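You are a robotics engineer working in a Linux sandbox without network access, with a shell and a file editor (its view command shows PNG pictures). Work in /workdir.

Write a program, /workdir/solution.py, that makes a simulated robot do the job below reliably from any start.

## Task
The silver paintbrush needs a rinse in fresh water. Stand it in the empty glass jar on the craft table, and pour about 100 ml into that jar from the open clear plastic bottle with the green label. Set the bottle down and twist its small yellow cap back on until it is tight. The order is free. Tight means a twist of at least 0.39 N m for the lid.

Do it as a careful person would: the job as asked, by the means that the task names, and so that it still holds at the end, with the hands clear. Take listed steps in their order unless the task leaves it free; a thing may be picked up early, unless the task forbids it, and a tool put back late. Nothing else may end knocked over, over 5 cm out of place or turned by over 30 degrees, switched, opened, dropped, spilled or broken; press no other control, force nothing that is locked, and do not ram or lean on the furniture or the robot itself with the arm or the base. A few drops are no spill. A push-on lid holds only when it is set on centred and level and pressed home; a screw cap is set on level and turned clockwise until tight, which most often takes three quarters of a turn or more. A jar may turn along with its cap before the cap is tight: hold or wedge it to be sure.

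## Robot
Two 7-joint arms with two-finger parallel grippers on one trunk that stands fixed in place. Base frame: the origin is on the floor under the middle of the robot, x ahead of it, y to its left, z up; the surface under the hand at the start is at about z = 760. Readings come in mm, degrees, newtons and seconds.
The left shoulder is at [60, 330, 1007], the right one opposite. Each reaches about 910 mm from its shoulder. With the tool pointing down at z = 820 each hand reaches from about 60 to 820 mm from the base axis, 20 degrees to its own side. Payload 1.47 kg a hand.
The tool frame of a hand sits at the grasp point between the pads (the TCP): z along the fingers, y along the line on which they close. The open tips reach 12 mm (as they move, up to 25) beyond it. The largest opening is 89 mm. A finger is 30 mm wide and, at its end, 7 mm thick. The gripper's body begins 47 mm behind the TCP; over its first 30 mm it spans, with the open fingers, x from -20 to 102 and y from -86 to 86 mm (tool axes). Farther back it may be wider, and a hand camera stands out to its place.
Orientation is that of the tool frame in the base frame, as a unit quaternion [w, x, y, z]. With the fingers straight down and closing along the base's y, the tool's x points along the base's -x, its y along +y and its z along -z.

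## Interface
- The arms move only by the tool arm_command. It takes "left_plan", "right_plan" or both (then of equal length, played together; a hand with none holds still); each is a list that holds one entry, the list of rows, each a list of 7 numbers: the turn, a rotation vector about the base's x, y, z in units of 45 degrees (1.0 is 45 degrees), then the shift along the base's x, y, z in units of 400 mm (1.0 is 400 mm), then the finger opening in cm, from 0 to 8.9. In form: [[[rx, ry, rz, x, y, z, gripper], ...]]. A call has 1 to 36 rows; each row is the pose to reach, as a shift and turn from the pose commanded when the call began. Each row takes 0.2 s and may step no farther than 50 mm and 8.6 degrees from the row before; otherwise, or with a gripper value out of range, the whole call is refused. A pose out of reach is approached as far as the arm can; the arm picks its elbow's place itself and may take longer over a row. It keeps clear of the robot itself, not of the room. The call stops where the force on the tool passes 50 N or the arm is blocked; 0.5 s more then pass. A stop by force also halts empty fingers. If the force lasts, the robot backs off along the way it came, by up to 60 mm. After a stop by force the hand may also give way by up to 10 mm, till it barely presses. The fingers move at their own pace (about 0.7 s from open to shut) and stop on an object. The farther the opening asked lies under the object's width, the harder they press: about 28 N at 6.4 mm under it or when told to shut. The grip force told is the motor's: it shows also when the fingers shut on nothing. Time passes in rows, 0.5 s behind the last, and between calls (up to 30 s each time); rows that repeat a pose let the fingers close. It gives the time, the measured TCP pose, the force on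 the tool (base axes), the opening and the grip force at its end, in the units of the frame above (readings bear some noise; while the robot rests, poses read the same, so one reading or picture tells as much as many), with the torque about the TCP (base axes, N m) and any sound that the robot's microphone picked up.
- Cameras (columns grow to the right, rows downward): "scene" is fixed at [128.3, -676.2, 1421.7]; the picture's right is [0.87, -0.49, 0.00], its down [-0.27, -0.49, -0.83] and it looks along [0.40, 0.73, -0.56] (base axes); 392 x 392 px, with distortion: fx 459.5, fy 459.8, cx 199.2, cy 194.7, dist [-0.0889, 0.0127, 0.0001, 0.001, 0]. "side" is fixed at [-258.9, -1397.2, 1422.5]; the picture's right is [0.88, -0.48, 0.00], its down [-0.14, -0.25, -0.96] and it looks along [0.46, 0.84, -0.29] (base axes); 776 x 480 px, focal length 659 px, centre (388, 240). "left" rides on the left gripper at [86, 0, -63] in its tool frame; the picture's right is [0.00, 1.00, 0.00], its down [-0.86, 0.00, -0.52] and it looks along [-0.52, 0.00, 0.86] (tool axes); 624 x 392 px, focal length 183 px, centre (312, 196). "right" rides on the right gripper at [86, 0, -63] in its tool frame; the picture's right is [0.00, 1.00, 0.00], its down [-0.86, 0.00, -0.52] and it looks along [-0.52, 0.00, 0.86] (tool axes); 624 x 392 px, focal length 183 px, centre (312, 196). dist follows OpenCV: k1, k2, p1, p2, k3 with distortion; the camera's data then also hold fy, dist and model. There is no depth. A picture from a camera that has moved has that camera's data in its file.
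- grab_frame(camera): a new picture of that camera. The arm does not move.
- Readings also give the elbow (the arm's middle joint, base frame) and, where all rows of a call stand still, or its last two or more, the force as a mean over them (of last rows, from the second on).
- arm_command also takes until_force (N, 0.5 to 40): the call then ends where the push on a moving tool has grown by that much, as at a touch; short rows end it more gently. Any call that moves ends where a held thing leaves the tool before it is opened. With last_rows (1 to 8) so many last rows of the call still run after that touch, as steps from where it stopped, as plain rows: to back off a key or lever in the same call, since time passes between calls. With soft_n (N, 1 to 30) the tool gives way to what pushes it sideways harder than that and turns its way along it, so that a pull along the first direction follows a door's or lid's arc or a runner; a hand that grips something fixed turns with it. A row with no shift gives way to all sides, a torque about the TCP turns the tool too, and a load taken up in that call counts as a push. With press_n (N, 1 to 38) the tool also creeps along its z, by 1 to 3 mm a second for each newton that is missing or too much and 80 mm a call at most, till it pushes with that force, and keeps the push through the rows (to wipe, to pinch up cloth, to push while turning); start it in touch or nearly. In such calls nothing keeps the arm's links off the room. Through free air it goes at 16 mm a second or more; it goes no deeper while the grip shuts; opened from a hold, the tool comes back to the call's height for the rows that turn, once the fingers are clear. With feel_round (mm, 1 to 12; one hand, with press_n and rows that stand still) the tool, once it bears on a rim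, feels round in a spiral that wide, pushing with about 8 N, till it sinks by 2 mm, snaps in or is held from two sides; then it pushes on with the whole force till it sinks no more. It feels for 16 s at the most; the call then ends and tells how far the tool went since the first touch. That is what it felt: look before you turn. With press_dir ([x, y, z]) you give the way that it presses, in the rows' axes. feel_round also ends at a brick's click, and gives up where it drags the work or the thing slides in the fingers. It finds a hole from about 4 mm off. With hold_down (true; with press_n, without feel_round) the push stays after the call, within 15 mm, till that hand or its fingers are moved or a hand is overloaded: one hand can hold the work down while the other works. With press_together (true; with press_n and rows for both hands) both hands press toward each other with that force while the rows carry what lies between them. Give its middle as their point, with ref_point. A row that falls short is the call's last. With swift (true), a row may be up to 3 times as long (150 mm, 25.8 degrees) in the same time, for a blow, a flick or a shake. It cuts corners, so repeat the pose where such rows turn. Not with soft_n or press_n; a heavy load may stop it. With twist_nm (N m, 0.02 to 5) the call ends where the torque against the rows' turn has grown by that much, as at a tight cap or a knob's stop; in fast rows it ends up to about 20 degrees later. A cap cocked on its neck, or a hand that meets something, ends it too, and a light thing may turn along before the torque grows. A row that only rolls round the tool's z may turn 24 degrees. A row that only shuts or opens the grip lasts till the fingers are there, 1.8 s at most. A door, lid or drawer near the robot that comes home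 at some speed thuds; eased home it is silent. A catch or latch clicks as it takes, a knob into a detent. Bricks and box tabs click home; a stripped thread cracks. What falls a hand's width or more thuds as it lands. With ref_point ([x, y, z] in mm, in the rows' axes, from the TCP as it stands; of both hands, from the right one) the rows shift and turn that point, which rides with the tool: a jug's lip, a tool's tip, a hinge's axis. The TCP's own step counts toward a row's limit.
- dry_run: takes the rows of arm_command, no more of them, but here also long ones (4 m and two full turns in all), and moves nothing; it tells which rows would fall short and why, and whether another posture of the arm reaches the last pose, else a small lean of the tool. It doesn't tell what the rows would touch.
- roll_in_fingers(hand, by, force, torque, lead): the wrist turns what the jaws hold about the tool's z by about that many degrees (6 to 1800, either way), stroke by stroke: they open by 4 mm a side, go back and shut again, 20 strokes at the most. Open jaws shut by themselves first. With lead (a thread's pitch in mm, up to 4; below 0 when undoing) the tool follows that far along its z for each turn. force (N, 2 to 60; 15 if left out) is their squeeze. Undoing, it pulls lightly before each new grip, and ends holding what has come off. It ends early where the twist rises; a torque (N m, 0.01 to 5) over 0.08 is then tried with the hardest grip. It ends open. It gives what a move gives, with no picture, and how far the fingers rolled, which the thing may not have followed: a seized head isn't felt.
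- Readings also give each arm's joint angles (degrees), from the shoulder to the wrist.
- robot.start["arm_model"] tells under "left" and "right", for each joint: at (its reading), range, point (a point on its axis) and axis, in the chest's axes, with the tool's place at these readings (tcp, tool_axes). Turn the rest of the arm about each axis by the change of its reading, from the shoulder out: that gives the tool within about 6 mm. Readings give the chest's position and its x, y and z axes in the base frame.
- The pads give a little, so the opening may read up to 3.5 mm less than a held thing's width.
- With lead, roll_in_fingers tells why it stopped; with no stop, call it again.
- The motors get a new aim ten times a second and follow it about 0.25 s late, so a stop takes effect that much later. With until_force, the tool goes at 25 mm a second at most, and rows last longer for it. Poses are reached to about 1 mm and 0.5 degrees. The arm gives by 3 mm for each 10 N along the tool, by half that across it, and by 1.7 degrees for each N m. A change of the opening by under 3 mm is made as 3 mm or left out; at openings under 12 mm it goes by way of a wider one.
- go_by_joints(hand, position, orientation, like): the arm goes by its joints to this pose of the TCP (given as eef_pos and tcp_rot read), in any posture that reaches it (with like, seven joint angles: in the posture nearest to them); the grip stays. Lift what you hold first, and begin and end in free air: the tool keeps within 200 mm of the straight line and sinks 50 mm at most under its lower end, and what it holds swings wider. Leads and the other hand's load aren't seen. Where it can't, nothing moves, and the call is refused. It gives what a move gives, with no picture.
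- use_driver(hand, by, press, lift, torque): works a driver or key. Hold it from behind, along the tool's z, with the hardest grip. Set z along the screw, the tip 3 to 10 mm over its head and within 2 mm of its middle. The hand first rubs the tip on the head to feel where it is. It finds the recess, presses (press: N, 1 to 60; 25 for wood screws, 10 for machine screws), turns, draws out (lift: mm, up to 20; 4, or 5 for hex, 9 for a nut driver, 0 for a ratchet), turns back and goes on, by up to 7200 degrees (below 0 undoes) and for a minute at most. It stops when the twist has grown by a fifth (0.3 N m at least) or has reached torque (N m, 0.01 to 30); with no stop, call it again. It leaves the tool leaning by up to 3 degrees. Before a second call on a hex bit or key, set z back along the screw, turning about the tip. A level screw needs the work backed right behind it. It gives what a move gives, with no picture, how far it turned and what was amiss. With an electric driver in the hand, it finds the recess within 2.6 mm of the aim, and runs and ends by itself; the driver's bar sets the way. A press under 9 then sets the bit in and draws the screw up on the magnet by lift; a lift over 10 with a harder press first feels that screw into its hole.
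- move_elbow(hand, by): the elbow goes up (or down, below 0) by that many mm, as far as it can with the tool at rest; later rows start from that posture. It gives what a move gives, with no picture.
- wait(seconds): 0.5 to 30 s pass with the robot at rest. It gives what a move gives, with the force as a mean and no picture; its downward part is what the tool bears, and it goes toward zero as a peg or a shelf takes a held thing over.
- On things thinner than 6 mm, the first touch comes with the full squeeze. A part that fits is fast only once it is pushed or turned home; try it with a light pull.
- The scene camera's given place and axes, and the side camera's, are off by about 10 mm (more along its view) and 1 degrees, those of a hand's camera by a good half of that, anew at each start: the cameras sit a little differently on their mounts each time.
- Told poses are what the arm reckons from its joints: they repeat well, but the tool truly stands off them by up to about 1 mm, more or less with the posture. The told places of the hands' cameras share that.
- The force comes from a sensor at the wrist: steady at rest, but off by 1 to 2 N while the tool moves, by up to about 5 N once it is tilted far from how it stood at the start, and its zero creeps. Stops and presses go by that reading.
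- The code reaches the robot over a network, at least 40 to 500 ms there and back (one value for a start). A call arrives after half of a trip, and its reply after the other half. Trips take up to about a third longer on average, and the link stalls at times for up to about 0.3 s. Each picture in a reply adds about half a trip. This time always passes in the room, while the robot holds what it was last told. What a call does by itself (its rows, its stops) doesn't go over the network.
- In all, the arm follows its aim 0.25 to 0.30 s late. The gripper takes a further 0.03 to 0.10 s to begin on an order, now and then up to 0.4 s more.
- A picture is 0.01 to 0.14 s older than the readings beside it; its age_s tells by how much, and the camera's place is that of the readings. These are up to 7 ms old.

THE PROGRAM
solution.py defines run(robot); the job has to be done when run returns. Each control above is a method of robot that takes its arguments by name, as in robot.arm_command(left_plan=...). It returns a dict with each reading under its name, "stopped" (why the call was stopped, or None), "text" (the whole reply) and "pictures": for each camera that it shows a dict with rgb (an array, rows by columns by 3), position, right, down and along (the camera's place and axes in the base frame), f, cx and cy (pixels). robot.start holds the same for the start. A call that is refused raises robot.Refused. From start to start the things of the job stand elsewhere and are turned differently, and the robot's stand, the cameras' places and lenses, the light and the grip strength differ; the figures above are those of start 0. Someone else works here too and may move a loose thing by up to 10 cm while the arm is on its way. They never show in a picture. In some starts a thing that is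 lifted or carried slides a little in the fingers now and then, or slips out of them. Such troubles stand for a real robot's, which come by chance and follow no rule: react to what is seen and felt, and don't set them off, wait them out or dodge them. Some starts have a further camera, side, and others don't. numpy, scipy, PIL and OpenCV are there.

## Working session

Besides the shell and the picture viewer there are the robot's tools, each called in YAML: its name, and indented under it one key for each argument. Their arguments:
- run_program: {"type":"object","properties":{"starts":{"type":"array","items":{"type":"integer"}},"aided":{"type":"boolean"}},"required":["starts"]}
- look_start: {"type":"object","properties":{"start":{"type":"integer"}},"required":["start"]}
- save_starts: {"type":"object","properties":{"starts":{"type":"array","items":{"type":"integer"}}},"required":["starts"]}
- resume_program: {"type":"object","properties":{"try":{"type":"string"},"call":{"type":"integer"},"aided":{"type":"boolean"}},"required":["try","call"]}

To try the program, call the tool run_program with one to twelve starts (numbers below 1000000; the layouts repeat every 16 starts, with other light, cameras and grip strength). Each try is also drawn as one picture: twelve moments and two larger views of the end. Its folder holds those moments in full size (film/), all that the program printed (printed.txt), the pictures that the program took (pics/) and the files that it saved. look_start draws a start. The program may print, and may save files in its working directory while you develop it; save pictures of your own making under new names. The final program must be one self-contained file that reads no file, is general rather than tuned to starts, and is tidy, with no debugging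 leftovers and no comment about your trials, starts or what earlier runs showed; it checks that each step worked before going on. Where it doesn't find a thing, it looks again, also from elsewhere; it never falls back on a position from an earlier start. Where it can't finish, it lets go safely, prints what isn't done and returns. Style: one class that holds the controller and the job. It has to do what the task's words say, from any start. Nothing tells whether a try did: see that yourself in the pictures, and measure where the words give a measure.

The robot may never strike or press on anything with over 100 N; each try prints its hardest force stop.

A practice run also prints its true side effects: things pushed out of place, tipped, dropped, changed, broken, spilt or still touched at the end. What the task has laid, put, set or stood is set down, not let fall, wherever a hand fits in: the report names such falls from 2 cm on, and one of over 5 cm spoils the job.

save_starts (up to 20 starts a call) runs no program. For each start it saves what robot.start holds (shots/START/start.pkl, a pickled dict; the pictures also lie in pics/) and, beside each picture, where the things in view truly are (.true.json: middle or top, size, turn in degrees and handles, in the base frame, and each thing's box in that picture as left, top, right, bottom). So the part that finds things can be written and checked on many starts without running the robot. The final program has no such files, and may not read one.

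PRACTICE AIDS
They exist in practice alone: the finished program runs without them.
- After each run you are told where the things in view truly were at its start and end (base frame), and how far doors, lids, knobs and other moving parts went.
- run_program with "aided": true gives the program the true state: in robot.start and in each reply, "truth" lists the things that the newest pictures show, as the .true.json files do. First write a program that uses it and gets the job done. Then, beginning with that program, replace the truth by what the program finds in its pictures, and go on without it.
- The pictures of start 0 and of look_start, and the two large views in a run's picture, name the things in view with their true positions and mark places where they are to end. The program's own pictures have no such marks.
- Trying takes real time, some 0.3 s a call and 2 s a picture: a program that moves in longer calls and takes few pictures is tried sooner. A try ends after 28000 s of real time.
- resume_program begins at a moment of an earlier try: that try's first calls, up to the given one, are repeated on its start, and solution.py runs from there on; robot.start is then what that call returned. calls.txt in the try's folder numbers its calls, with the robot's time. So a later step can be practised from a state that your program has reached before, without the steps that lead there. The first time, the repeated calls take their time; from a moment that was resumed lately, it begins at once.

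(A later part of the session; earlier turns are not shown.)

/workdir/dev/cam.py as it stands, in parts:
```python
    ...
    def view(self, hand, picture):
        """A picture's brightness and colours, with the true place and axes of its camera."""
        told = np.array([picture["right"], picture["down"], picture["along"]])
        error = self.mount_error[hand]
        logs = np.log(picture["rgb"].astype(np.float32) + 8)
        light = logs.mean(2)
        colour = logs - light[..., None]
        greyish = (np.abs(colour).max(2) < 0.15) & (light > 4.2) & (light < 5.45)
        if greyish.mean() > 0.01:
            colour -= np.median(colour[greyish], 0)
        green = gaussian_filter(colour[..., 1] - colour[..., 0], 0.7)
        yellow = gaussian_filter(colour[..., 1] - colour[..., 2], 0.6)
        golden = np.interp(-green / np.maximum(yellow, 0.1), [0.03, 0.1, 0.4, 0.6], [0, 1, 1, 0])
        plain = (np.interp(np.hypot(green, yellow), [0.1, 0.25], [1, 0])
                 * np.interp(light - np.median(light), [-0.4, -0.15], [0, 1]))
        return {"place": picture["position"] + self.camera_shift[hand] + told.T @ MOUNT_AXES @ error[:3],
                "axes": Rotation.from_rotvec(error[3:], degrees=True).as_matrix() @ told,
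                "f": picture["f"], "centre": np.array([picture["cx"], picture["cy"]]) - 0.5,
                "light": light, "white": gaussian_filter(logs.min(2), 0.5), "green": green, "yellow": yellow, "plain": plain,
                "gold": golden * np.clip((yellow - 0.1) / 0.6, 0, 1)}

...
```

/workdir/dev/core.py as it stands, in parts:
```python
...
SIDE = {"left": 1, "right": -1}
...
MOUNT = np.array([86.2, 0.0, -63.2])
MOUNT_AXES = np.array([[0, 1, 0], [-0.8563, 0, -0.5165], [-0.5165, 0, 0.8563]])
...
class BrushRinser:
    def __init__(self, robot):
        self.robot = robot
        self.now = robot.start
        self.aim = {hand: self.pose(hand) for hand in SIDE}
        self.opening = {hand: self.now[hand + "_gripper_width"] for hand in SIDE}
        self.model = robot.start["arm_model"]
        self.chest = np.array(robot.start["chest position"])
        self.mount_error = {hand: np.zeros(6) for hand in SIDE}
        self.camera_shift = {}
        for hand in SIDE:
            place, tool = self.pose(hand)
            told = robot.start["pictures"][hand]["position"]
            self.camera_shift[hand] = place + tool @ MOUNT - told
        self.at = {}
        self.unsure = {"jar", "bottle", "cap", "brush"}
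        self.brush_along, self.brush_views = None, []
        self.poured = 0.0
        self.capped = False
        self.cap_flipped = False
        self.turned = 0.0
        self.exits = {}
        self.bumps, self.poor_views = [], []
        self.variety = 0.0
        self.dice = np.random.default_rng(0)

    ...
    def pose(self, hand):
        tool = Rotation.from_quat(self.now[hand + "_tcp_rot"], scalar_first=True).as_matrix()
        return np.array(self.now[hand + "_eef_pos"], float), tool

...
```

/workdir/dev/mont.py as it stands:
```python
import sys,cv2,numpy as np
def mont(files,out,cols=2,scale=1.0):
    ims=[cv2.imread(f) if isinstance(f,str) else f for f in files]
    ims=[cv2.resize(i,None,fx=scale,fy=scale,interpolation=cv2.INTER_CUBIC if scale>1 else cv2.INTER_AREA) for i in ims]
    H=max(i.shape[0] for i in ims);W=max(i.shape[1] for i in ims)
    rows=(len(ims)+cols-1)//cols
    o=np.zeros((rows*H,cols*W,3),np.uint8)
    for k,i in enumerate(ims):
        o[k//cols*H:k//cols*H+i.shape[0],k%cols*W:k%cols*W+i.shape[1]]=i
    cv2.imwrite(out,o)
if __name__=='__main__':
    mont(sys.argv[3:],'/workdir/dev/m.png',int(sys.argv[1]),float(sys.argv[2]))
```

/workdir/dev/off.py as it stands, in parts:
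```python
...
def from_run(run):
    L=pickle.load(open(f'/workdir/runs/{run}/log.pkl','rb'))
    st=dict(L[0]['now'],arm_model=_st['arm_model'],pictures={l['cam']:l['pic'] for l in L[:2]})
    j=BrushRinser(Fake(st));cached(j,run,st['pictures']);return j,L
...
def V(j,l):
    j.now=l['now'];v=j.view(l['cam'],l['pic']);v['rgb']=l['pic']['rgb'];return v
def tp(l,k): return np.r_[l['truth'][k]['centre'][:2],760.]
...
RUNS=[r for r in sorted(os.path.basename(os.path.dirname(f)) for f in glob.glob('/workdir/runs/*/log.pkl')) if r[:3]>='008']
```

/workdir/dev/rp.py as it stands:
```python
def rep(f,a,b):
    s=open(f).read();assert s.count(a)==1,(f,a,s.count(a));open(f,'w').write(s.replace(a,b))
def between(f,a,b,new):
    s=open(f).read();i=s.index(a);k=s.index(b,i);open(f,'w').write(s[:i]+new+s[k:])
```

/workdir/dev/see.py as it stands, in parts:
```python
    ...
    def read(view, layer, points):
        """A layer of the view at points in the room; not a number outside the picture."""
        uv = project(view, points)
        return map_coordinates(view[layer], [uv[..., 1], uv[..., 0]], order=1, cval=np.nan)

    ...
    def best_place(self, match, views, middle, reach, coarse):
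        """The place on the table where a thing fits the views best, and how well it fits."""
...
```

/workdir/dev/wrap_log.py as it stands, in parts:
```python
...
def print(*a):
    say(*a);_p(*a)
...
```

```bash
cd /workdir/dev; cat job.py; cat wrap_log.py; cat off.py; ls; ls ../runs
```

```text
    # ---------------------------------------------------------------- handling

    def note_exit(self, hand, opening, out=None):
        """Remember how a hand gets clear: it opens, then takes a way out or just backs off and up."""
        self.exits.pop(hand, None)
        self.exits[hand] = {"opening": opening, "out": out, "carried": []}

    def withdraw(self, hand):
        """Put back what the hand still carries, let go and park."""
        way = self.exits.pop(hand)
        if way["carried"]:
            hold, *onward = way["carried"]
            self.move(hand, onward[::-1], step=25, swing=5)
            self.touch(hand, hold[0] - 10 * UP, 4)
        self.grip(hand, way["opening"])
        height = max(290, self.aim[hand][0][2] - TABLE + 100)
        self.move(hand, way["out"] or self.from_above(*self.aim[hand], height)[1::-1], step=20)
        self.park(hand)
        self.grip(hand, OPEN)

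    def take(self, name, plans, opening, widths, eye=None):
        """Grip a thing, looking at it twice on the way there; return the plan that was followed."""
        plan = self.enter(plans)
        hand = plan["hand"]
        way = [self.aim[hand]]
        self.note_exit(hand, opening, way[::-1])
        self.confirm(eye or hand, name)
        self.grip(hand, opening)
        for pose in plan["approach"]()[1:-1]:
            self.descend(hand, pose)
            way.append(pose)
            self.note_exit(hand, opening, way[::-1])
        self.confirm(eye or hand, name)
        hold = plan["approach"]()[-1]
        self.move(hand, [hold], step=5, until_force=6)
        if np.linalg.norm(self.aim[hand][0] - hold[0]) > 5:
            raise RuntimeError(f"the fingers did not get round the {name}")
        if not widths[0] < self.grip(hand, 0) < widths[1]:
            raise RuntimeError(f"the fingers missed the {name}")
        return plan

    def check_hold(self, hand, name):
        if self.width(hand) < {"bottle": 20, "cap": 27, "brush": 3}[name]:
            self.note_exit(hand, self.exits[hand]["opening"])
            self.unsure.add(name)
            raise RuntimeError(f"the {name} has slipped out")

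    def carry(self, hand, name, poses, step=30):
        """Move a gripped thing, remembering the way back."""
        for pose in poses:
            self.exits[hand]["carried"].append(self.aim[hand])
            try:
                self.go(hand, [pose], step=step, swing=6)
            finally:
                self.check_hold(hand, name)

    def watch_jar(self, work, things):
        """Bring the free hand's camera beside the jar; return that hand and its view."""
        hand = OTHER[work["hand"]]
        above, post = self.enter(self.watch_plans(work, things))["way"]
        self.note_exit(hand, OPEN, [above])
        self.confirm(hand, "jar")
        self.descend(hand, post)
        return hand, self.confirm(hand, "jar")

    # ---------------------------------------------------------------- the water

    def dose(self, hand, watcher, pose_at):
        """Tip the bottle little by little while the other hand's camera watches the level."""
        before, already = self.confirm(watcher, "jar"), self.poured
        tilt, readings, forces = POUR_READY, [(self.now["t"], already)], []

        def gauge():
            view = self.look(watcher)
            place, fits = self.best_place(self.match_jar, [view], self.at["jar"], 12, 4)
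            if fits[0] < 0.25 or np.linalg.norm(place - self.at["jar"]) > 8:
                self.unsure.add("jar")
                raise RuntimeError("the jar has moved")
            forces.append(self.now[hand + "_wrist_force"][2])
            weighed = ML_PER_NEWTON * (np.mean(forces[-3:]) - np.mean(forces[:6]))
            added = self.water_added(view, before, already)
            if added or weighed > 70:
                self.poured = already + (added or weighed)
            readings.append((self.now["t"], self.poured))
            since, earlier = readings[-3:][0]
            return max(self.poured - earlier, 0) / max(self.now["t"] - since, 1)

        rate = 0
        try:
            while self.poured < 0.9 * DOSE:
                while self.poured + 1.2 * rate < DOSE - 4:
                    if tilt > 104:
                        raise LookupError("no more water comes out of the bottle")
                    flowing = self.poured > already + 10
                    tilt += 0.7 * (rate < 4) if flowing else 3 if tilt < 72 else 1.5
                    self.go(hand, [pose_at(tilt)] * (2 if flowing else 7))
                    rate = gauge()
                self.go(hand, [pose_at(tilt - 10)] * 12, swing=5)
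                gauge()
                tilt, rate = tilt - 1.5, 0
        finally:
            self.move(hand, [pose_at(max(tilt - 10, POUR_READY)), pose_at(POUR_READY)], step=15, swing=5)

    def pour(self):
        self.find("bottle", "jar")
        plan = self.take("bottle", self.pour_plans(), OPEN, (55, 65))
        hand, pose_at = plan["hand"], partial(self.pour_pose, plan["angle"])

        def bring(poses):
            self.carry(hand, "bottle", poses, step=22)
            if self.bottle_has_slid(hand):
                raise RuntimeError("the bottle has slid in the fingers")

        bring([self.shifted(hand, 140 * UP)])
        bring([pose_at(0)])
        watcher, _ = self.watch_jar(plan, ["jar"])
        bring([pose_at(tilt) for tilt in (0, 12, 25, 37, 45, POUR_READY)])
        self.dose(hand, watcher, pose_at)

    # ---------------------------------------------------------------- the cap

    def fetch_cap(self, goal, hands):
        """Pick the cap up and hold it with its underside at the goal."""
        plan = self.take("cap", self.cap_plans(goal, hands), 50, (28, 35))
        hand = plan["hand"]
        hold, tool = self.aim[hand]
        self.carry(hand, "cap", [(hold + 20 * UP, tool), *plan["way"][3:]], step=45)
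        return plan

    def make_room_for_cap(self):
        """Move the cap to where a hand has room to tip it over."""
        here, costs = self.at["cap"], []
        spots = [np.array([x, y, TABLE]) for x in (300, 360, 420) for y in range(-240, 301, 60)]
        for spot in spots:
            self.at["cap"] = spot
            costs.append(self.least_cost(self.flip_plans()) + np.linalg.norm(spot - here) / 100)
        self.at["cap"] = here
        spot = spots[np.argmin(costs)]
        in_the_way = any(np.linalg.norm(np.cross(self.at[name] - here, unit(spot - here))) < 110
                         and 0 < (self.at[name] - here) @ (spot - here) for name in SOLIDS)
        plan = self.fetch_cap(spot + (240 if in_the_way else 30) * UP, SIDE)
        hand = plan["hand"]
        self.carry(hand, "cap", [self.cap_grip(spot + 20 * UP, plan["angle"], plan["lean"])])
        self.touch(hand, self.aim[hand][0] - 35 * UP, 3)
        self.note_exit(hand, 50)
        self.at["cap"] = spot

    def tip_cap(self):
        """Turn the cap closed side up: a quarter turn onto its edge, a new grip and another."""
        plans = self.flip_plans()
        if self.least_cost(plans) > 4 + self.variety:
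            return self.make_room_for_cap()
        plan = self.take("cap", plans, 50, (28, 35))
        hand, angle = plan["hand"], plan["angle"]
        self.note_exit(hand, 50)
        self.unsure.add("cap")
        for upright in (False, True):
            poses = self.quarter_turn(angle, upright)
            if upright:
                near, hold = self.from_above(*poses[0], 0)[1:]
                self.go(hand, [self.shifted(hand, 35 * UP)], step=10)
                self.go(hand, [(near[0] + 10 * UP, near[1])], step=15, swing=6)
                self.move(hand, [near, hold], step=4, until_force=4)
                self.grip(hand, 0)
                self.check_hold(hand, "cap")
            self.move(hand, poses[1:-1], step=15, swing=6)
            self.move(hand, poses[-1:], step=2, swing=2, until_force=3)
            self.check_hold(hand, "cap")
            self.grip(hand, 50)

    def right_cap(self):
        """See to it that the cap lies closed side up."""
        for _ in range(4):
            self.find("cap")
            if not self.cap_flipped:
                return
            self.tip_cap()
            self.withdraw_all()
        raise RuntimeError("the cap could not be turned over")

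    def seat_cap(self, plan):
        """Set the cap on the neck. It is on once it sits well below its height on the lip."""
        hand = plan["hand"]
        self.confirm(hand, "bottle")
        place, tool = self.over_neck(plan["angle"], plan["lean"], 8)
        heights = []
        for spot in (place + 5 * heading(plan["angle"]), place):
            self.carry(hand, "cap", [(np.r_[self.aim[hand][0][:2], spot[2]], tool), (spot, tool)], step=10)
            self.move(hand, [(spot - 30 * UP, tool)], step=1.5, until_force=3)
            self.check_hold(hand, "cap")
            heights.append(self.pose(hand)[0][2])
        if heights[0] - heights[1] < 4.5:
            rows = {hand + "_plan": [self.rows(hand, [self.aim[hand]] * 3, self.aim[hand])]}
            self.call("arm_command", **rows, press_n=9, feel_round=5, press_dir=[0, 0, -1])
            self.aim[hand] = self.pose(hand)
        if not 4.5 <= heights[0] - self.pose(hand)[0][2] < 12:
            self.exits[hand]["carried"].append((place, tool))
            raise RuntimeError("the cap did not sink onto the neck")
        self.capped = True
        self.note_exit(hand, 50)
        self.grip(hand, 50)
        self.move(hand, self.from_above(*self.aim[hand], 340)[1::-1], step=20)

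    def roll_cap(self, hand, angle):
        """Screw the cap down, or up by an angle below zero; return why the turning stopped."""
        reply = self.call("roll_in_fingers", hand=hand, by=angle, force=20, torque=TIGHT,
                          lead=3 if angle > 0 else -3)
        self.aim[hand], self.opening[hand] = self.pose(hand), self.width(hand)
        self.turned += reply["fingers rolled"]
        return reply["stopped"] or ""

    def tighten(self, hand):
        plan = self.enter(self.twist_plans(hand))
        self.note_exit(hand, 50, plan["way"][:1])
        self.confirm(hand, "bottle")
        self.grip(hand, 50)
        self.descend(hand, plan["approach"]()[1])
        self.confirm(hand, "bottle")
        hold = plan["approach"]()[2]
        self.note_exit(hand, 50)
        self.move(hand, [hold], step=5, until_force=4)
        if np.linalg.norm(self.aim[hand][0] - hold[0]) > 3:
            raise RuntimeError("the fingers did not get round the cap")
        why = self.roll_cap(hand, 720)
        slipped_at = re.search(r"about ([\d.]+) N m", why)
        twist = TIGHT if "torque asked for" in why else float(slipped_at[1]) if slipped_at else 0
        if twist < 0.85 * TIGHT or self.width(hand) < 42:
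            raise RuntimeError(f"the cap did not come tight: {why}")
        if self.turned < 140:
            self.roll_cap(hand, -self.turned - 30)
            self.turned = 0.0
            raise RuntimeError("the cap jammed before it was screwed down")

    def close_bottle(self):
        self.find("bottle", "jar")
        if not self.capped:
            self.right_cap()
        twists = [plan for hand in SIDE for plan in self.twist_plans(hand)[:1]
                  if self.hold_plans(OTHER[hand], plan)]
        if self.capped:
            plan = self.enter(twists)
            self.note_exit(plan["hand"], OPEN, plan["way"][:1])
        else:
            plan = self.fetch_cap(self.at["bottle"] + (LIP_HEIGHT + 40) * UP, [twist["hand"] for twist in twists])
        hand = plan["hand"]
        twist = next(twist for twist in twists if twist["hand"] == hand)
        self.take("bottle", self.hold_plans(OTHER[hand], twist), OPEN, (55, 65), eye=hand)
        if not self.capped:
            self.seat_cap(plan)
        self.tighten(hand)

    # ---------------------------------------------------------------- the brush

    def stand_brush(self):
        self.unsure.add("brush")
        self.find("bottle", "jar", "brush")
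        plan = self.take("brush", self.brush_plans("left") + self.brush_plans("right"), 30, (3, 14))
        hand = plan["hand"]
        way = partial(self.stand_way, *self.brush_in(self.aim[hand]), plan["angle"])
        self.carry(hand, "brush", self.exits[hand]["out"] + way()[:1], step=35)
        watcher, before = self.watch_jar(plan, list(SOLIDS))
        self.carry(hand, "brush", way()[1:2], step=25)
        self.confirm(watcher, "jar")
        over, inside, down, *out = way()[1:]
        self.carry(hand, "brush", [over])
        self.exits[hand]["carried"].append(over)
        self.move(hand, [inside, down], step=4, swing=2, until_force=3)
        self.check_hold(hand, "brush")
        if np.linalg.norm(self.aim[hand][0] - down[0]) > 40:
            raise RuntimeError("the brush did not go into the jar")
        self.confirm(watcher, "jar")
        self.note_exit(hand, 30, out)
        self.withdraw(hand)
        if not self.brush_stands(self.confirm(watcher, "jar"), before):
            raise RuntimeError("the brush is not seen in the jar")

    # ---------------------------------------------------------------- the job

    def withdraw_all(self):
        for hand in list(self.exits)[::-1]:
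            try:
                self.withdraw(hand)
            except (RuntimeError, self.robot.Refused) as trouble:
                print(f"The {hand} hand could not be parked: {trouble}")

    def attempt(self, step):
        """Try a step again and again, by other ways each time; return what kept it from working."""
        for count in range(ATTEMPTS):
            self.variety = 0.4 * min(count, 4)
            try:
                return step()
            except LookupError as lack:
                return str(lack)
            except (RuntimeError, self.robot.Refused) as setback:
                trouble = str(setback)
            finally:
                self.withdraw_all()
        return trouble

    def run(self):
        views = []
        for hand in SIDE:
            picture = self.robot.start["pictures"][hand]
            self.calibrate(hand, picture)
            views.append(self.view(hand, picture))
        for name in ("jar", "bottle", "cap"):
            self.locate(name, views, False)
        for hand in SIDE:
            self.note_exit(hand, OPEN, [self.aim[hand]])
        self.withdraw_all()
        for step, goal in ((self.pour, "pouring 100 ml into the jar"),
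                           (self.close_bottle, "screwing the cap on"),
                           (self.stand_brush, "standing the brush in the jar")):
            trouble = self.attempt(step)
            if trouble:
                print(f"Not done: {goal} ({trouble}).")


def run(robot):
    BrushRinser(robot).run()


import pickle, traceback, time
_f=open('out.txt','w');_p=print
def say(*a):
    _p(*a,file=_f);_f.flush()
def print(*a):
    say(*a);_p(*a)
np.set_printoptions(precision=1,suppress=True,linewidth=200)
NAMES={'rinsing jar':'jar','water bottle':'bottle','lid':'cap','round paintbrush':'brush'}
class Dev(BrushRinser):
    def __init__(s,robot):
        super().__init__(robot);s.log=[];s.T={};s.note(robot.start);s.n=0
        for c in SIDE: s.keep(c,robot.start['pictures'][c],'start',robot.start)
    def keep(s,c,pic,tag,r):
        s.log.append(dict(cam=c,tag=tag,now={k:v for k,v in s.now.items() if k not in('pictures','text','arm_model','truth')},pic=dict(pic),truth=dict(s.T),seen=r.get('truth'),at=dict(s.at)))
    def note(s,r):
        for o in r.get('truth') or []:
            if o['name'] in NAMES:
                k=NAMES[o['name']];p=s.T.get(k)
                if p is None or np.abs(np.subtract(p['centre'],o['centre'])).max()>1.5 or abs(p.get('tilt',0)-o.get('tilt',0))>1.5:
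                    say('      T',k,o['centre'],'yaw',o.get('yaw'),'tilt',o.get('tilt'))
                s.T[k]=o
    def call(s,control,**a):
        try:r=super().call(control,**a)
        except s.robot.Refused as e:
            say('REFUSED',control,e);raise
        s.n+=1
        hs=[h for h in SIDE if h+'_plan' in a or a.get('hand')==h]
        if control=='dry_run':
            if 'fall short' in r['text']:say(s.n,control,r['text'][:150])
        elif hs:
            h=hs[0];say(s.n,control[:3],h[0],r['t'],r[h+'_eef_pos'],'F',r[h+'_wrist_force'],'w',r[h+'_gripper_width'],(r['stopped'] or '')[:90],
                [x for x in r['text'].split('\n') if not x.startswith(('left','right','t:','chest','stopped','truth','head pan','stops so'))] or '')
        s.note(r);return r
    def look(s,hand):
        r=s.call('grab_frame',camera=hand);tag=traceback.extract_stack()[-2].name+'<'+traceback.extract_stack()[-3].name
        s.keep(hand,r['pictures'][hand],tag,r);say('   LOOK',len(s.log)-1,hand,tag);return s.view(hand,r['pictures'][hand])
    def best_place(s,match,*a):
        p,f=super().best_place(match,*a);k=match.__name__[6:];t=s.T.get({'capped':'bottle'}.get(k,k))
        say('     fit',k,p[:2],np.round(f*100),'err',p[:2]-t['centre'][:2] if t else '');return p,f
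    def best_brush(s,*a):
        r=super().best_brush(*a);say('     fit brush',r[0],r[1]*100,r[2]*100);return r
    def water_added(s,*a):
        r=super().water_added(*a);say('     water',round(r,1));return r
    def shows_open_side(s,*a):
        r=super().shows_open_side(*a);say('     open side',r);return r
    def dose(s,hand,watcher,pose_at):
        w=lambda:s.call('wait',seconds=8)[hand+'_wrist_force'][2]
        a=w();b=w();p=s.poured;super().dose(hand,watcher,pose_at);w();c=w();v=s.look(watcher);print('weighed',round(102*(c-b)),'drift',round(102*(b-a)),'seen',round(s.poured-p))
    def attempt(s,step):
        def logged():
            say('== STEP',step.__name__,s.now['t'])
            try:return step()
            except (RuntimeError,LookupError,s.robot.Refused) as e:
                print('!',step.__name__,s.n,s.now['t'],str(e)[:90],[f.name for f in traceback.extract_tb(e.__traceback__)][2:]);raise
        return super().attempt(logged)
def run(robot):
    j=Dev(robot)
    try:j.run()
    except Exception:print(traceback.format_exc())
    print('poured',round(j.poured),'t',j.now['t'],'calls',j.n,'looks',len(j.log))
    pickle.dump(j.log,open('log.pkl','wb'))
import pickle,glob,json,os,numpy as np,cv2,time
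from mont import mont
src=''.join(open(f'/workdir/dev/{n}.py').read() for n in ('core','cam','see') if os.path.exists(f'/workdir/dev/{n}.py'))
exec(compile(src,'src','exec'))
np.set_printoptions(precision=2,suppress=True,linewidth=200)
NAMES={'rinsing jar':'jar','water bottle':'bottle','lid':'cap','round paintbrush':'brush'}
_st=pickle.load(open('/workdir/shots/0/start.pkl','rb'))
class Fake:
    def __init__(s,start): s.start=start
def cached(j,key,pics):
    f='/workdir/dev/cal/'+key+'.npy';os.makedirs('/workdir/dev/cal',exist_ok=True)
    if os.path.exists(f): j.mount_error=dict(zip(SIDE,np.load(f)))
    else:
        for h in SIDE:j.calibrate(h,pics[h])
        np.save(f,[j.mount_error[h] for h in SIDE])
def from_run(run):
    L=pickle.load(open(f'/workdir/runs/{run}/log.pkl','rb'))
    st=dict(L[0]['now'],arm_model=_st['arm_model'],pictures={l['cam']:l['pic'] for l in L[:2]})
    j=BrushRinser(Fake(st));cached(j,run,st['pictures']);return j,L
def from_shot(i):
    st=pickle.load(open(f'/workdir/shots/{i}/start.pkl','rb'));j=BrushRinser(Fake(st));cached(j,f'shot{i}',st['pictures'])
    T={}
    for f in glob.glob(f'/workdir/shots/{i}/pics/*.true.json'):
        for o in json.load(open(f))['things']:
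            if o['name'] in NAMES:T[NAMES[o['name']]]=o
    return j,[dict(cam=h,tag='start',now=st,pic=st['pictures'][h],truth=T) for h in SIDE]
def V(j,l):
    j.now=l['now'];v=j.view(l['cam'],l['pic']);v['rgb']=l['pic']['rgb'];return v
def tp(l,k): return np.r_[l['truth'][k]['centre'][:2],760.]
def plane(v,o,u,w,ur,wr,s,im=None):
    U,W=np.meshgrid(np.arange(ur[0],ur[1],1/s),np.arange(wr[0],wr[1],1/s))
    m=project(v,np.asarray(o)+U[...,None]*np.asarray(u)+W[...,None]*np.asarray(w)).astype(np.float32)
    return cv2.remap(np.ascontiguousarray(v['rgb'][...,::-1]) if im is None else im,m[...,0],m[...,1],cv2.INTER_CUBIC)
def ring(c,r,z,n=72): return c+r*heading(np.arange(n)*360/n)+z*UP
def crop(v,pts,size=300,draw=(),pad=1.25,im=None):
    u=project(v,pts).reshape(-1,2);c=(u.min(0)+u.max(0))/2;h=max(np.ptp(u,axis=0).max()/2*pad,10);s=size/2/h
    M=np.array([[s,0,size/2-s*c[0]],[0,s,size/2-s*c[1]]])
    o=cv2.warpAffine(np.ascontiguousarray(v['rgb'][...,::-1]) if im is None else im,M,(size,size),flags=cv2.INTER_CUBIC)
    for d in draw:
        for p in project(v,d).reshape(-1,2)@M[:,:2].T+M[:,2]:
            if np.abs(p).max()<5000:cv2.circle(o,(int(p[0]*16),int(p[1]*16)),12,(0,0,255),-1,16,4)
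    return o
RUNS=[r for r in sorted(os.path.basename(os.path.dirname(f)) for f in glob.glob('/workdir/runs/*/log.pkl')) if r[:3]>='008']
a.txt
a0.txt
a1.txt
b.txt
base.py
bias.pkl
bias.py
bias0.py
br.py
br2.py
br3.py
c.txt
cal
cam.py
capt.py
cfit.py
colt.py
colt2.py
core.py
cr.py
cv.py
cv2_.py
cz.py
ev1.py
ev2.py
ev3.py
ev4.py
ev4_0.npy
ev4_1.npy
ev5.py
fing.pkl
fing.py
fing2.py
fl.py
j.txt
job.py
kin.py
lab.py
lie.py
lv.py
lv2.py
lv3.py
lv4.py
m.png
m1.png
maps.py
mk.sh
mont.py
off.py
old
rect.py
rights.png
rp.py
scenes.png
see.py
show.py
sit.py
sit2.py
sit3.py
st.py
sv.py
t1.py
t2.py
t3.py
t4.py
th.py
tplan.py
tw.py
v1.py
wd
wd.py
wrap_aided.py
wrap_flow.py
wrap_log.py
wrap_slide.py
wrap_tol.py
wu.py
wu2.py
wu3.py
wu4.py
wv.py
002_start0
003_start0
004_start0
005_start0
007_start0
008_start0
008_start1
008_start2
008_start3
008_start4
008_start5
008_start6
008_start7
009_start0
009_start1
009_start10
009_start11
009_start12
009_start13
009_start14
009_start15
009_start16
009_start17
009_start8
009_start9
010_start17
010_start2
010_start3
011_start0
011_start1
011_start12
011_start17
011_start5
011_start7
012_start0
012_start12
012_start5
012_start9
013_start4
013_start5
014_start4
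014_start5
015_start0
015_start5
016_start0
016_start18
016_start19
016_start20
016_start22
016_start23
016_start24
016_start9
017_start22
017_start25
017_start26
017_start27
017_start28
017_start29
017_start30
017_start31
017_start33
017_start34
```

```bash
cd /workdir/dev; cat > shf.py <<'E'
from off import *
import sys
for run in RUNS:
    if run[:3]<'016':continue
    j,L=from_run(run)
    out={h:[] for h in SIDE}
    for l in L:
        j.now=l['now'];h=l['cam'];p,t=j.pose(h)
        d=p+t@MOUNT-l['pic']['position'];out[h].append(np.r_[d,t.T@d])
    for h in SIDE:
        a=np.array(out[h]);print(run,h,'first',a[0,:3],'rest base',np.median(a[1:,:3],0),a[1:,:3].std(0),'tool',np.median(a[1:,3:],0),a[1:,3:].std(0))
E
python shf.py
```

```text
016_start0 left first [-0.5  0.3  0. ] rest base [-0.25  0.21 -0.08] [0.1  0.11 0.08] tool [ 0.3   0.12 -0.09] [0.1  0.13 0.08]
016_start0 right first [ 0.9   0.87 -0.  ] rest base [ 1.13  0.44 -0.16] [0.21 0.21 0.19] tool [-0.28  1.05 -0.  ] [0.55 0.48 0.26]
016_start18 left first [-0.3   0.35  0.  ] rest base [-0.37  0.27 -0.13] [0.21 0.31 0.21] tool [-0.4   0.21  0.01] [0.28 0.32 0.3 ]
016_start18 right first [0.8 1.1 0. ] rest base [ 1.01  0.52 -0.33] [0.11 0.2  0.07] tool [ 0.82  0.85 -0.15] [0.14 0.1  0.16]
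016_start19 left first [ 0.2  0.5 -0.1] rest base [ 0.3   0.3  -0.26] [0.13 0.11 0.17] tool [ 0.05 -0.41 -0.21] [0.16 0.24 0.14]
016_start19 right first [ 1.  -0.5 -0.1] rest base [ 0.88 -0.27 -0.24] [0.18 0.25 0.18] tool [-0.34  0.89  0.09] [0.17 0.35 0.46]
016_start20 left first [ 0.  -0.5  0.1] rest base [-0.03 -0.69 -0.28] [0.31 0.13 0.15] tool [-0.17 -0.59  0.43] [0.17 0.21 0.2 ]
016_start20 right first [-1.4  0.1 -0.2] rest base [-1.32 -0.21 -0.22] [0.4  0.29 0.23] tool [ 0.11 -1.31  0.19] [0.51 0.92 0.26]
016_start23 left first [-0.7 -0.5  0. ] rest base [-0.21 -0.18 -0.06] [0.11 0.16 0.18] tool [-0.01  0.04  0.28] [0.16 0.24 0.19]
016_start23 right first [-0.63  1.07 -0.47] rest base [-0.63  1.09 -0.23] [0.25 0.47 0.32] tool [ 0.16 -0.24  0.81] [0.56 0.37 0.59]
016_start24 left first [-0.67  0.1  -0.03] rest base [-0.45 -0.07 -0.26] [0.15 0.13 0.16] tool [ 0.34 -0.39  0.1 ] [0.26 0.34 0.15]
016_start24 right first [ 0.5  1.2 -0.4] rest base [ 0.72  1.47 -0.26] [0.23 0.22 0.27] tool [0.52 0.81 1.06] [0.76 0.2  0.38]
016_start9 left first [-0.2  0.1 -0.2] rest base [ 0.29 -0.35 -0.04] [0.26 0.21 0.3 ] tool [-0.   -0.35  0.16] [0.31 0.25 0.23]
016_start9 right first [-0.9  0.  -0.2] rest base [-0.99 -0.36  0.02] [0.17 0.18 0.2 ] tool [-0.24  0.98  0.12] [0.43 0.66 0.2 ]
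017_start22 left first [-0.3   0.35 -0.3 ] rest base [ 0.11  0.37 -0.08] [0.22 0.21 0.27] tool [-0.01  0.3  -0.07] [0.37 0.3  0.27]
017_start22 right first [ 1.  -1.  -0.1] rest base [ 1.   -0.42 -0.24] [0.09 0.1  0.13] tool [ 0.61  0.73 -0.46] [0.42 0.27 0.27]
017_start25 left first [0.  0.5 0.1] rest base [-0.05  0.39  0.  ] [0.41 0.2  0.27] tool [ 0.1   0.1  -0.28] [0.43 0.28 0.22]
017_start25 right first [ 0.97 -0.03 -0.27] rest base [ 0.93  0.03 -0.02] [0.28 0.2  0.22] tool [ 0.35  0.43 -0.64] [0.74 0.33 0.37]
017_start26 left first [0.43 0.   0.17] rest base [0.19 0.04 0.02] [0.2  0.17 0.12] tool [-0.09  0.14  0.02] [0.21 0.13 0.17]
017_start26 right first [-0.4 -1.3 -0.3] rest base [-0.29 -0.97 -0.03] [0.3  0.33 0.29] tool [ 0.17 -0.95  0.  ] [0.57 0.45 0.28]
017_start27 left first [ 0.1 -0.5 -0.1] rest base [ 0.29 -0.42  0.04] [0.13 0.1  0.08] tool [ 0.48 -0.19 -0.  ] [0.31 0.13 0.12]
017_start27 right first [-4.2  -0.05  4.8 ] rest base [-0.71  2.88  4.19] [0.47 3.2  0.6 ] tool [ 2.71 -1.35 -4.36] [0.25 0.95 0.18]
017_start28 left first [-0.1 -0.4  0.2] rest base [-0.32 -0.16  0.02] [0.13 0.2  0.13] tool [ 0.06 -0.35 -0.06] [0.15 0.19 0.16]
017_start28 right first [-0.63  0.8   0.03] rest base [-0.56  0.88 -0.15] [0.21 0.21 0.32] tool [ 0.76 -0.12  0.24] [0.44 0.55 0.46]
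017_start29 left first [ 0.3 -0.1 -0.1] rest base [ 0.27 -0.08 -0.27] [0.06 0.15 0.15] tool [-0.05  0.17  0.35] [0.12 0.19 0.18]
017_start29 right first [-0.6 -0.7 -0.3] rest base [-0.46 -0.61 -0.14] [0.2  0.27 0.21] tool [-0.28 -0.7  -0.06] [0.33 0.32 0.21]
017_start30 left first [ 0.5   0.07 -0.2 ] rest base [ 0.41  0.05 -0.38] [0.11 0.14 0.18] tool [-0.04  0.25  0.47] [0.26 0.25 0.26]
017_start30 right first [ 0.7  -1.27  0.2 ] rest base [ 0.32 -1.7  -0.67] [0.28 0.44 0.77] tool [-1.57 -0.51 -1.11] [0.42 0.32 0.64]
017_start31 left first [-0.6 -0.2 -0.1] rest base [-0.29 -0.13 -0.2 ] [0.14 0.06 0.06] tool [-0.18 -0.02  0.28] [0.22 0.17 0.06]
017_start31 right first [-0.1  1.3 -0.3] rest base [-0.37  1.38 -0.35] [0.13 0.2  0.25] tool [0.53 0.06 1.23] [0.79 0.17 0.69]
017_start33 left first [ 0.4 -0.1 -0.2] rest base [ 0.45  0.08 -0.05] [0.11 0.09 0.15] tool [-0.17  0.4   0.16] [0.09 0.14 0.16]
017_start33 right first [ 0.23 -1.17  0.07] rest base [ 0.19 -0.94 -0.25] [0.26 0.38 0.2 ] tool [-0.47 -0.58  0.13] [0.44 0.46 0.55]
017_start34 left first [-0.2 -0.5  0. ] rest base [-0.3  -0.3  -0.13] [0.21 0.23 0.22] tool [-0.25 -0.19  0.3 ] [0.39 0.34 0.24]
017_start34 right first [-0.5  1.  -0.3] rest base [-0.63  1.17 -0.22] [0.33 0.26 0.26] tool [0.54 0.43 0.37] [0.82 0.78 0.46]
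```

```bash
cd /workdir/dev; cat cfit.py; cat rp.py; cat > shf2.py <<'E'
from off import *
for run in ['017_start27','017_start30','017_start31']:
    j,L=from_run(run)
    print(run,j.mount_error)
    for i,l in enumerate(L):
        j.now=l['now'];h=l['cam'];p,t=j.pose(h);pic=l['pic']
        told=np.array([pic['right'],pic['down'],pic['along']])
        if h=='right' and i%2==1: print(i,l['now']['t'],pic.get('age_s'),Rotation.from_matrix(t.T@told.T@MOUNT_AXES).as_rotvec(degrees=True), p+t@MOUNT-pic['position'],t.T@(p+t@MOUNT-pic['position']),pic['f'])
E
python shf2.py | head -70
```

```text
from off import *
import sys,re
def obs(run):
    j,L=from_run(run);O={h:[] for h in SIDE}
    txt=open(f'/workdir/runs/{run}/out.txt').read()
    for m in re.finditer(r'LOOK (\d+) (\w+) confirm\S*\n\s+fit (cap|bottle|capped) \[\s*(\S+)\s+(\S+)\s*\] \[\s*(\d+)',txt):
        i,h,k=int(m[1]),m[2],m[3];l=L[i];z={'cap':766,'bottle':958,'capped':970}[k]
        e=np.array([float(m[4]),float(m[5]),z]);t=np.r_[l['truth']['cap' if k=='cap' else 'bottle']['centre'][:2],z]
        if np.linalg.norm(e-t)>12 or l['truth']['bottle']['tilt']>0:continue
        O[h].append((i,k,l['pic'],e,t))
    return j,O
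def cam(j,h,pic,e):
    told=np.array([pic['right'],pic['down'],pic['along']])
    return dict(place=pic['position']+j.camera_shift[h]+told.T@MOUNT_AXES@e[:3],axes=Rotation.from_rotvec(e[3:6],degrees=True).as_matrix()@told,f=pic['f'],centre=np.array([pic['cx'],pic['cy']])-.5)
if __name__=='__main__':
  for run in sys.argv[1:]:
    j,O=obs(run)
    for h in SIDE:
        if len(O[h])<2:continue
        e0=j.mount_error[h]
        print(run,h,'f',O[h][0][2]['f'],'cal',e0,'shift',j.camera_shift[h])
        print('    ',*[f"{k}{(np.array([pic['right'],pic['down'],pic['along']]).T@MOUNT_AXES).T@(e-t)}" for i,k,pic,e,t in O[h]][:9])
def rep(f,a,b):
    s=open(f).read();assert s.count(a)==1,(f,a,s.count(a));open(f,'w').write(s.replace(a,b))
def between(f,a,b,new):
    s=open(f).read();i=s.index(a);k=s.index(b,i);open(f,'w').write(s[:i]+new+s[k:])
017_start27 {'left': array([ 5.59, -4.56, -0.09,  0.08, -0.  , -0.18]), 'right': array([  1.2 ,  -0.03, -14.83,   0.15,   0.04,  -0.2 ])}
1 0.0 0.034 [-0.14 -0.1   0.04] [-4.2  -0.05  4.8 ] [ 4.2  -0.05 -4.8 ] 183.4
3 22.7 0.039 [-0.11  0.03 -0.01] [-1.3  -4.1   3.09] [ 2.59 -1.32 -4.43] 183.4
5 36.0 0.039 [-0.11 -0.   -0.09] [ 0.15 -4.3   3.37] [ 2.88 -0.95 -4.55] 183.4
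33 185.4 0.038 [0.03 0.07 0.08] [-0.53  2.98  4.39] [ 2.74 -1.28 -4.4 ] 183.4
35 209.1 0.029 [0.04 0.06 0.12] [-0.73  2.88  4.19] [ 2.59 -1.45 -4.2 ] 183.4
37 277.6 0.041 [0.01 0.02 0.21] [-1.28  3.38  4.4 ] [ 2.94 -2.12 -4.4 ] 183.4
39 301.1 0.032 [-0.01  0.08  0.07] [-0.55  3.09  4.37] [ 2.84 -1.35 -4.36] 183.4
41 318.9 0.04 [-0.01  0.07  0.06] [-0.65  3.19  4.37] [ 2.91 -1.47 -4.36] 183.4
43 344.6 0.043 [-0.04  0.01  0.08] [-0.44  2.84  4.65] [ 2.65 -1.16 -4.63] 183.4
45 404.1 0.032 [ 0.23 -0.32  0.17] [-1.94 -3.09  4.16] [ 1.98  1.87 -4.82] 183.4
017_start30 {'left': array([-0.95,  4.93, -3.71,  0.51,  0.2 ,  0.05]), 'right': array([-6.95, -3.79, -1.9 , -0.17, -0.08,  0.48])}
1 0.0 0.02 [-0.01  0.02  0.01] [ 0.7  -1.27  0.2 ] [-0.7  -1.27 -0.2 ] 183.4
3 21.1 0.03 [-0.04 -0.01  0.1 ] [ 0.44 -1.62 -1.17] [-1.35 -0.44 -1.48] 183.4
5 35.7 0.033 [ 0.05 -0.13  0.12] [ 0.09 -1.68 -1.13] [-1.3  -0.76 -1.36] 183.4
57 407.6 0.053 [ 0.11 -0.08 -0.04] [-0.03 -2.4   0.32] [-2.4  -0.06 -0.33] 183.4
017_start31 {'left': array([ 0.08,  4.9 ,  7.54,  0.01,  0.21, -0.25]), 'right': array([  3.31,  -0.86, -11.16,   0.56,  -0.  ,   0.35])}
1 0.0 0.042 [ 0.03 -0.06  0.06] [-0.1  1.3 -0.3] [0.1 1.3 0.3] 183.4
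3 20.7 0.028 [-0.25 -0.13  0.01] [ 0.02  2.   -0.75] [-0.51  0.02  2.07] 183.4
5 38.4 0.048 [-0.01 -0.12 -0.02] [-0.42  1.2  -0.75] [-0.61 -0.42  1.28] 183.4
9 63.0 0.039 [ 0.08 -0.09  0.04] [-0.25  1.28 -0.25] [1.04 0.09 0.82] 183.4
37 191.3 0.036 [-0.05 -0.16  0.1 ] [-0.37  1.4  -0.17] [1.45 0.01 0.17] 183.4
39 214.5 0.029 [-0.07 -0.14  0.1 ] [-0.37  1.5   0.03] [ 1.55  0.03 -0.03] 183.4
41 240.2 0.021 [-0.01 -0.18  0.04] [-0.29  1.58 -0.11] [1.6  0.13 0.11] 183.4
47 355.0 0.023 [-0.06 -0.05  0.07] [-0.45  1.31 -0.36] [0.22 0.06 1.41] 183.4
49 365.4 0.038 [-0.04  0.02 -0.02] [-0.47  1.35 -0.37] [0.23 0.06 1.46] 183.4
```

```bash
cd /workdir/dev; cat > e.py <<'E'
from rp import *
between('core.py','        self.camera_shift = {}\n','        self.at = {}\n','')
rep('cam.py','''        return {"place": picture["position"] + self.camera_shift[hand] + told.T @ MOUNT_AXES @ error[:3],''',
'''        return {"place": self.pose(hand)[0] + told.T @ MOUNT_AXES @ (MOUNT + error[:3]),''')
E
python e.py; cat > cfit2.py <<'E'
from off import *
import sys,re
E=[]
for run in RUNS:
    if run[:3]<'016':continue
    j,L=from_run(run);txt=open(f'/workdir/runs/{run}/out.txt').read();o={h:[] for h in SIDE}
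    for m in re.finditer(r'LOOK (\d+) (\w+) confirm\S*\n\s+fit (cap|bottle|capped) \[\s*(\S+)\s+(\S+)\s*\] \[\s*(\d+)',txt):
        i,h,k=int(m[1]),m[2],m[3];l=L[i]
        if l['truth']['bottle']['tilt']>0:continue
        t=tp(l,'cap' if k=='cap' else 'bottle');v=V(j,l)
        p,f=j.best_place(getattr(j,'match_'+k),[v],t,15,3)
        old=np.array([float(m[4]),float(m[5]),760])-t
        o[h].append((np.linalg.norm(p-t),np.linalg.norm(old)))
    for h in SIDE:
        if o[h]: a=np.array(o[h]);print(run,h,'new',a[:,0].round(1),'old',a[:,1].round(1))
E
python cfit2.py
```

```text
016_start0 right new [1.7 0.7 1.6 1.5 1.3 1.4 2.  1.1 0.2 0.6 0. ] old [2.  1.2 1.8 1.9 1.  1.3 2.3 1.3 0.6 0.6 0.1]
016_start18 left new [1.  1.5 1.  1.1 1.  0.4 0.7 0.6 1.1 0.7 0.6] old [1.  0.9 0.8 0.9 1.2 0.4 0.6 0.6 1.3 1.  0.3]
016_start19 left new [0.9 0.  0.4 0.4 1.4] old [0.8 0.4 0.3 0.3 1.6]
016_start19 right new [0.2 0.7] old [0.8 0.3]
016_start20 right new [0.  1.3 2.1 0.4 0.7 0.7 0.4 0.2 0.4] old [0.4 1.1 1.  0.4 1.1 1.1 0.6 0.4 0.3]
016_start23 left new [0.8 0.  0.9 1.1 0.8 1.2 0.8] old [1.  0.  1.6 1.5 0.6 1.3 0.6]
016_start23 right new [1.6 0.7] old [1.4 1. ]
016_start24 left new [2.  0.4 1.  1.5 0.6 1.4 0.7] old [1.5 0.6 1.4 1.4 0.6 1.6 0.6]
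016_start24 right new [1.6 3.1] old [1.6 1. ]
016_start9 left new [0.8 0.6 1.9 0.4] old [1.5 1.1 1.9 0.7]
016_start9 right new [0.6 0.6 0.6 1.  0.6 0.8 0.7 0.6 1.4 1.  0.7 0.4] old [57.6 56.5  1.3  0.8  0.4  0.7  0.6  0.3  1.4  1.5  0.6  0.4]
017_start22 left new [1.7 1.4 2.8 0.6 1.4 1.5 1.4 1.6 1.3] old [1.7 1.3 2.3 1.6 1.6 1.7 1.3 1.7 1.4]
017_start22 right new [2. 2.] old [2. 2.]
017_start25 left new [0.4 0. ] old [0.6 0.4]
017_start25 right new [1.5 0.6 0.6 0.7 0.4 0.6 2.1 0.2] old [58.   1.2  0.4  0.2  0.2  0.6  1.3  0.6]
017_start26 left new [1.4 1.4 1.4 1.4 1.9 1.5 1. ] old [1.2 0.8 1.  1.  1.5 0.9 0.8]
017_start26 right new [0.7 1.4] old [0.8 1.4]
017_start27 right new [2.  3.6 2.2 0.7 0.7 1.1 1.8 2.  0.6 2.  2.4 1.2 0.7 0.7] old [8.  9.1 4.4 5.  5.8 5.4 6.7 3.7 4.3 3.9 3.9 3.9 4.5 4.5]
017_start28 right new [0.8 0.6 1.3 0.8 1.7 1.6 0.6 0.7 1. ] old [0.7 0.6 1.5 0.6 1.3 1.6 0.4 0.8 0.8]
017_start29 left new [1.5 0.  1.2 1.1 0.2 0.7 0.6] old [1.  0.4 1.  0.7 0.6 0.6 0.4]
017_start29 right new [1.8 1.4] old [1.7 0.8]
017_start30 left new [ 2.1  0.6  0.6 29.1  1.2  0.7  0.   0.4  0.4  0.7  1. ] old [  2.3   0.6   0.8 267.3   1.5   1.3   0.4   0.9   0.7   1.    0.8]
017_start30 right new [1.4 0.4] old [0.4 2.7]
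017_start31 right new [1.9 3.4 2.2 0.6 1.7 1.7 2.  0.7 0.8] old [2.  3.3 2.2 0.4 1.3 1.3 1.8 0.7 0.8]
017_start33 right new [1.3 0.4 1.5 1.1 1.2 1.1 1.1 1.4 1.4 1.4 0.  0.4] old [0.6 0.3 1.  0.6 1.4 0.7 0.7 1.1 1.1 1.2 0.2 0.4]
017_start34 left new [0.6 0.7 0.6 0.6 1.2 0.8 0.9] old [1.  0.8 0.6 0.6 1.  1.  1. ]
017_start34 right new [1.4 1. ] old [1.3 1. ]
```

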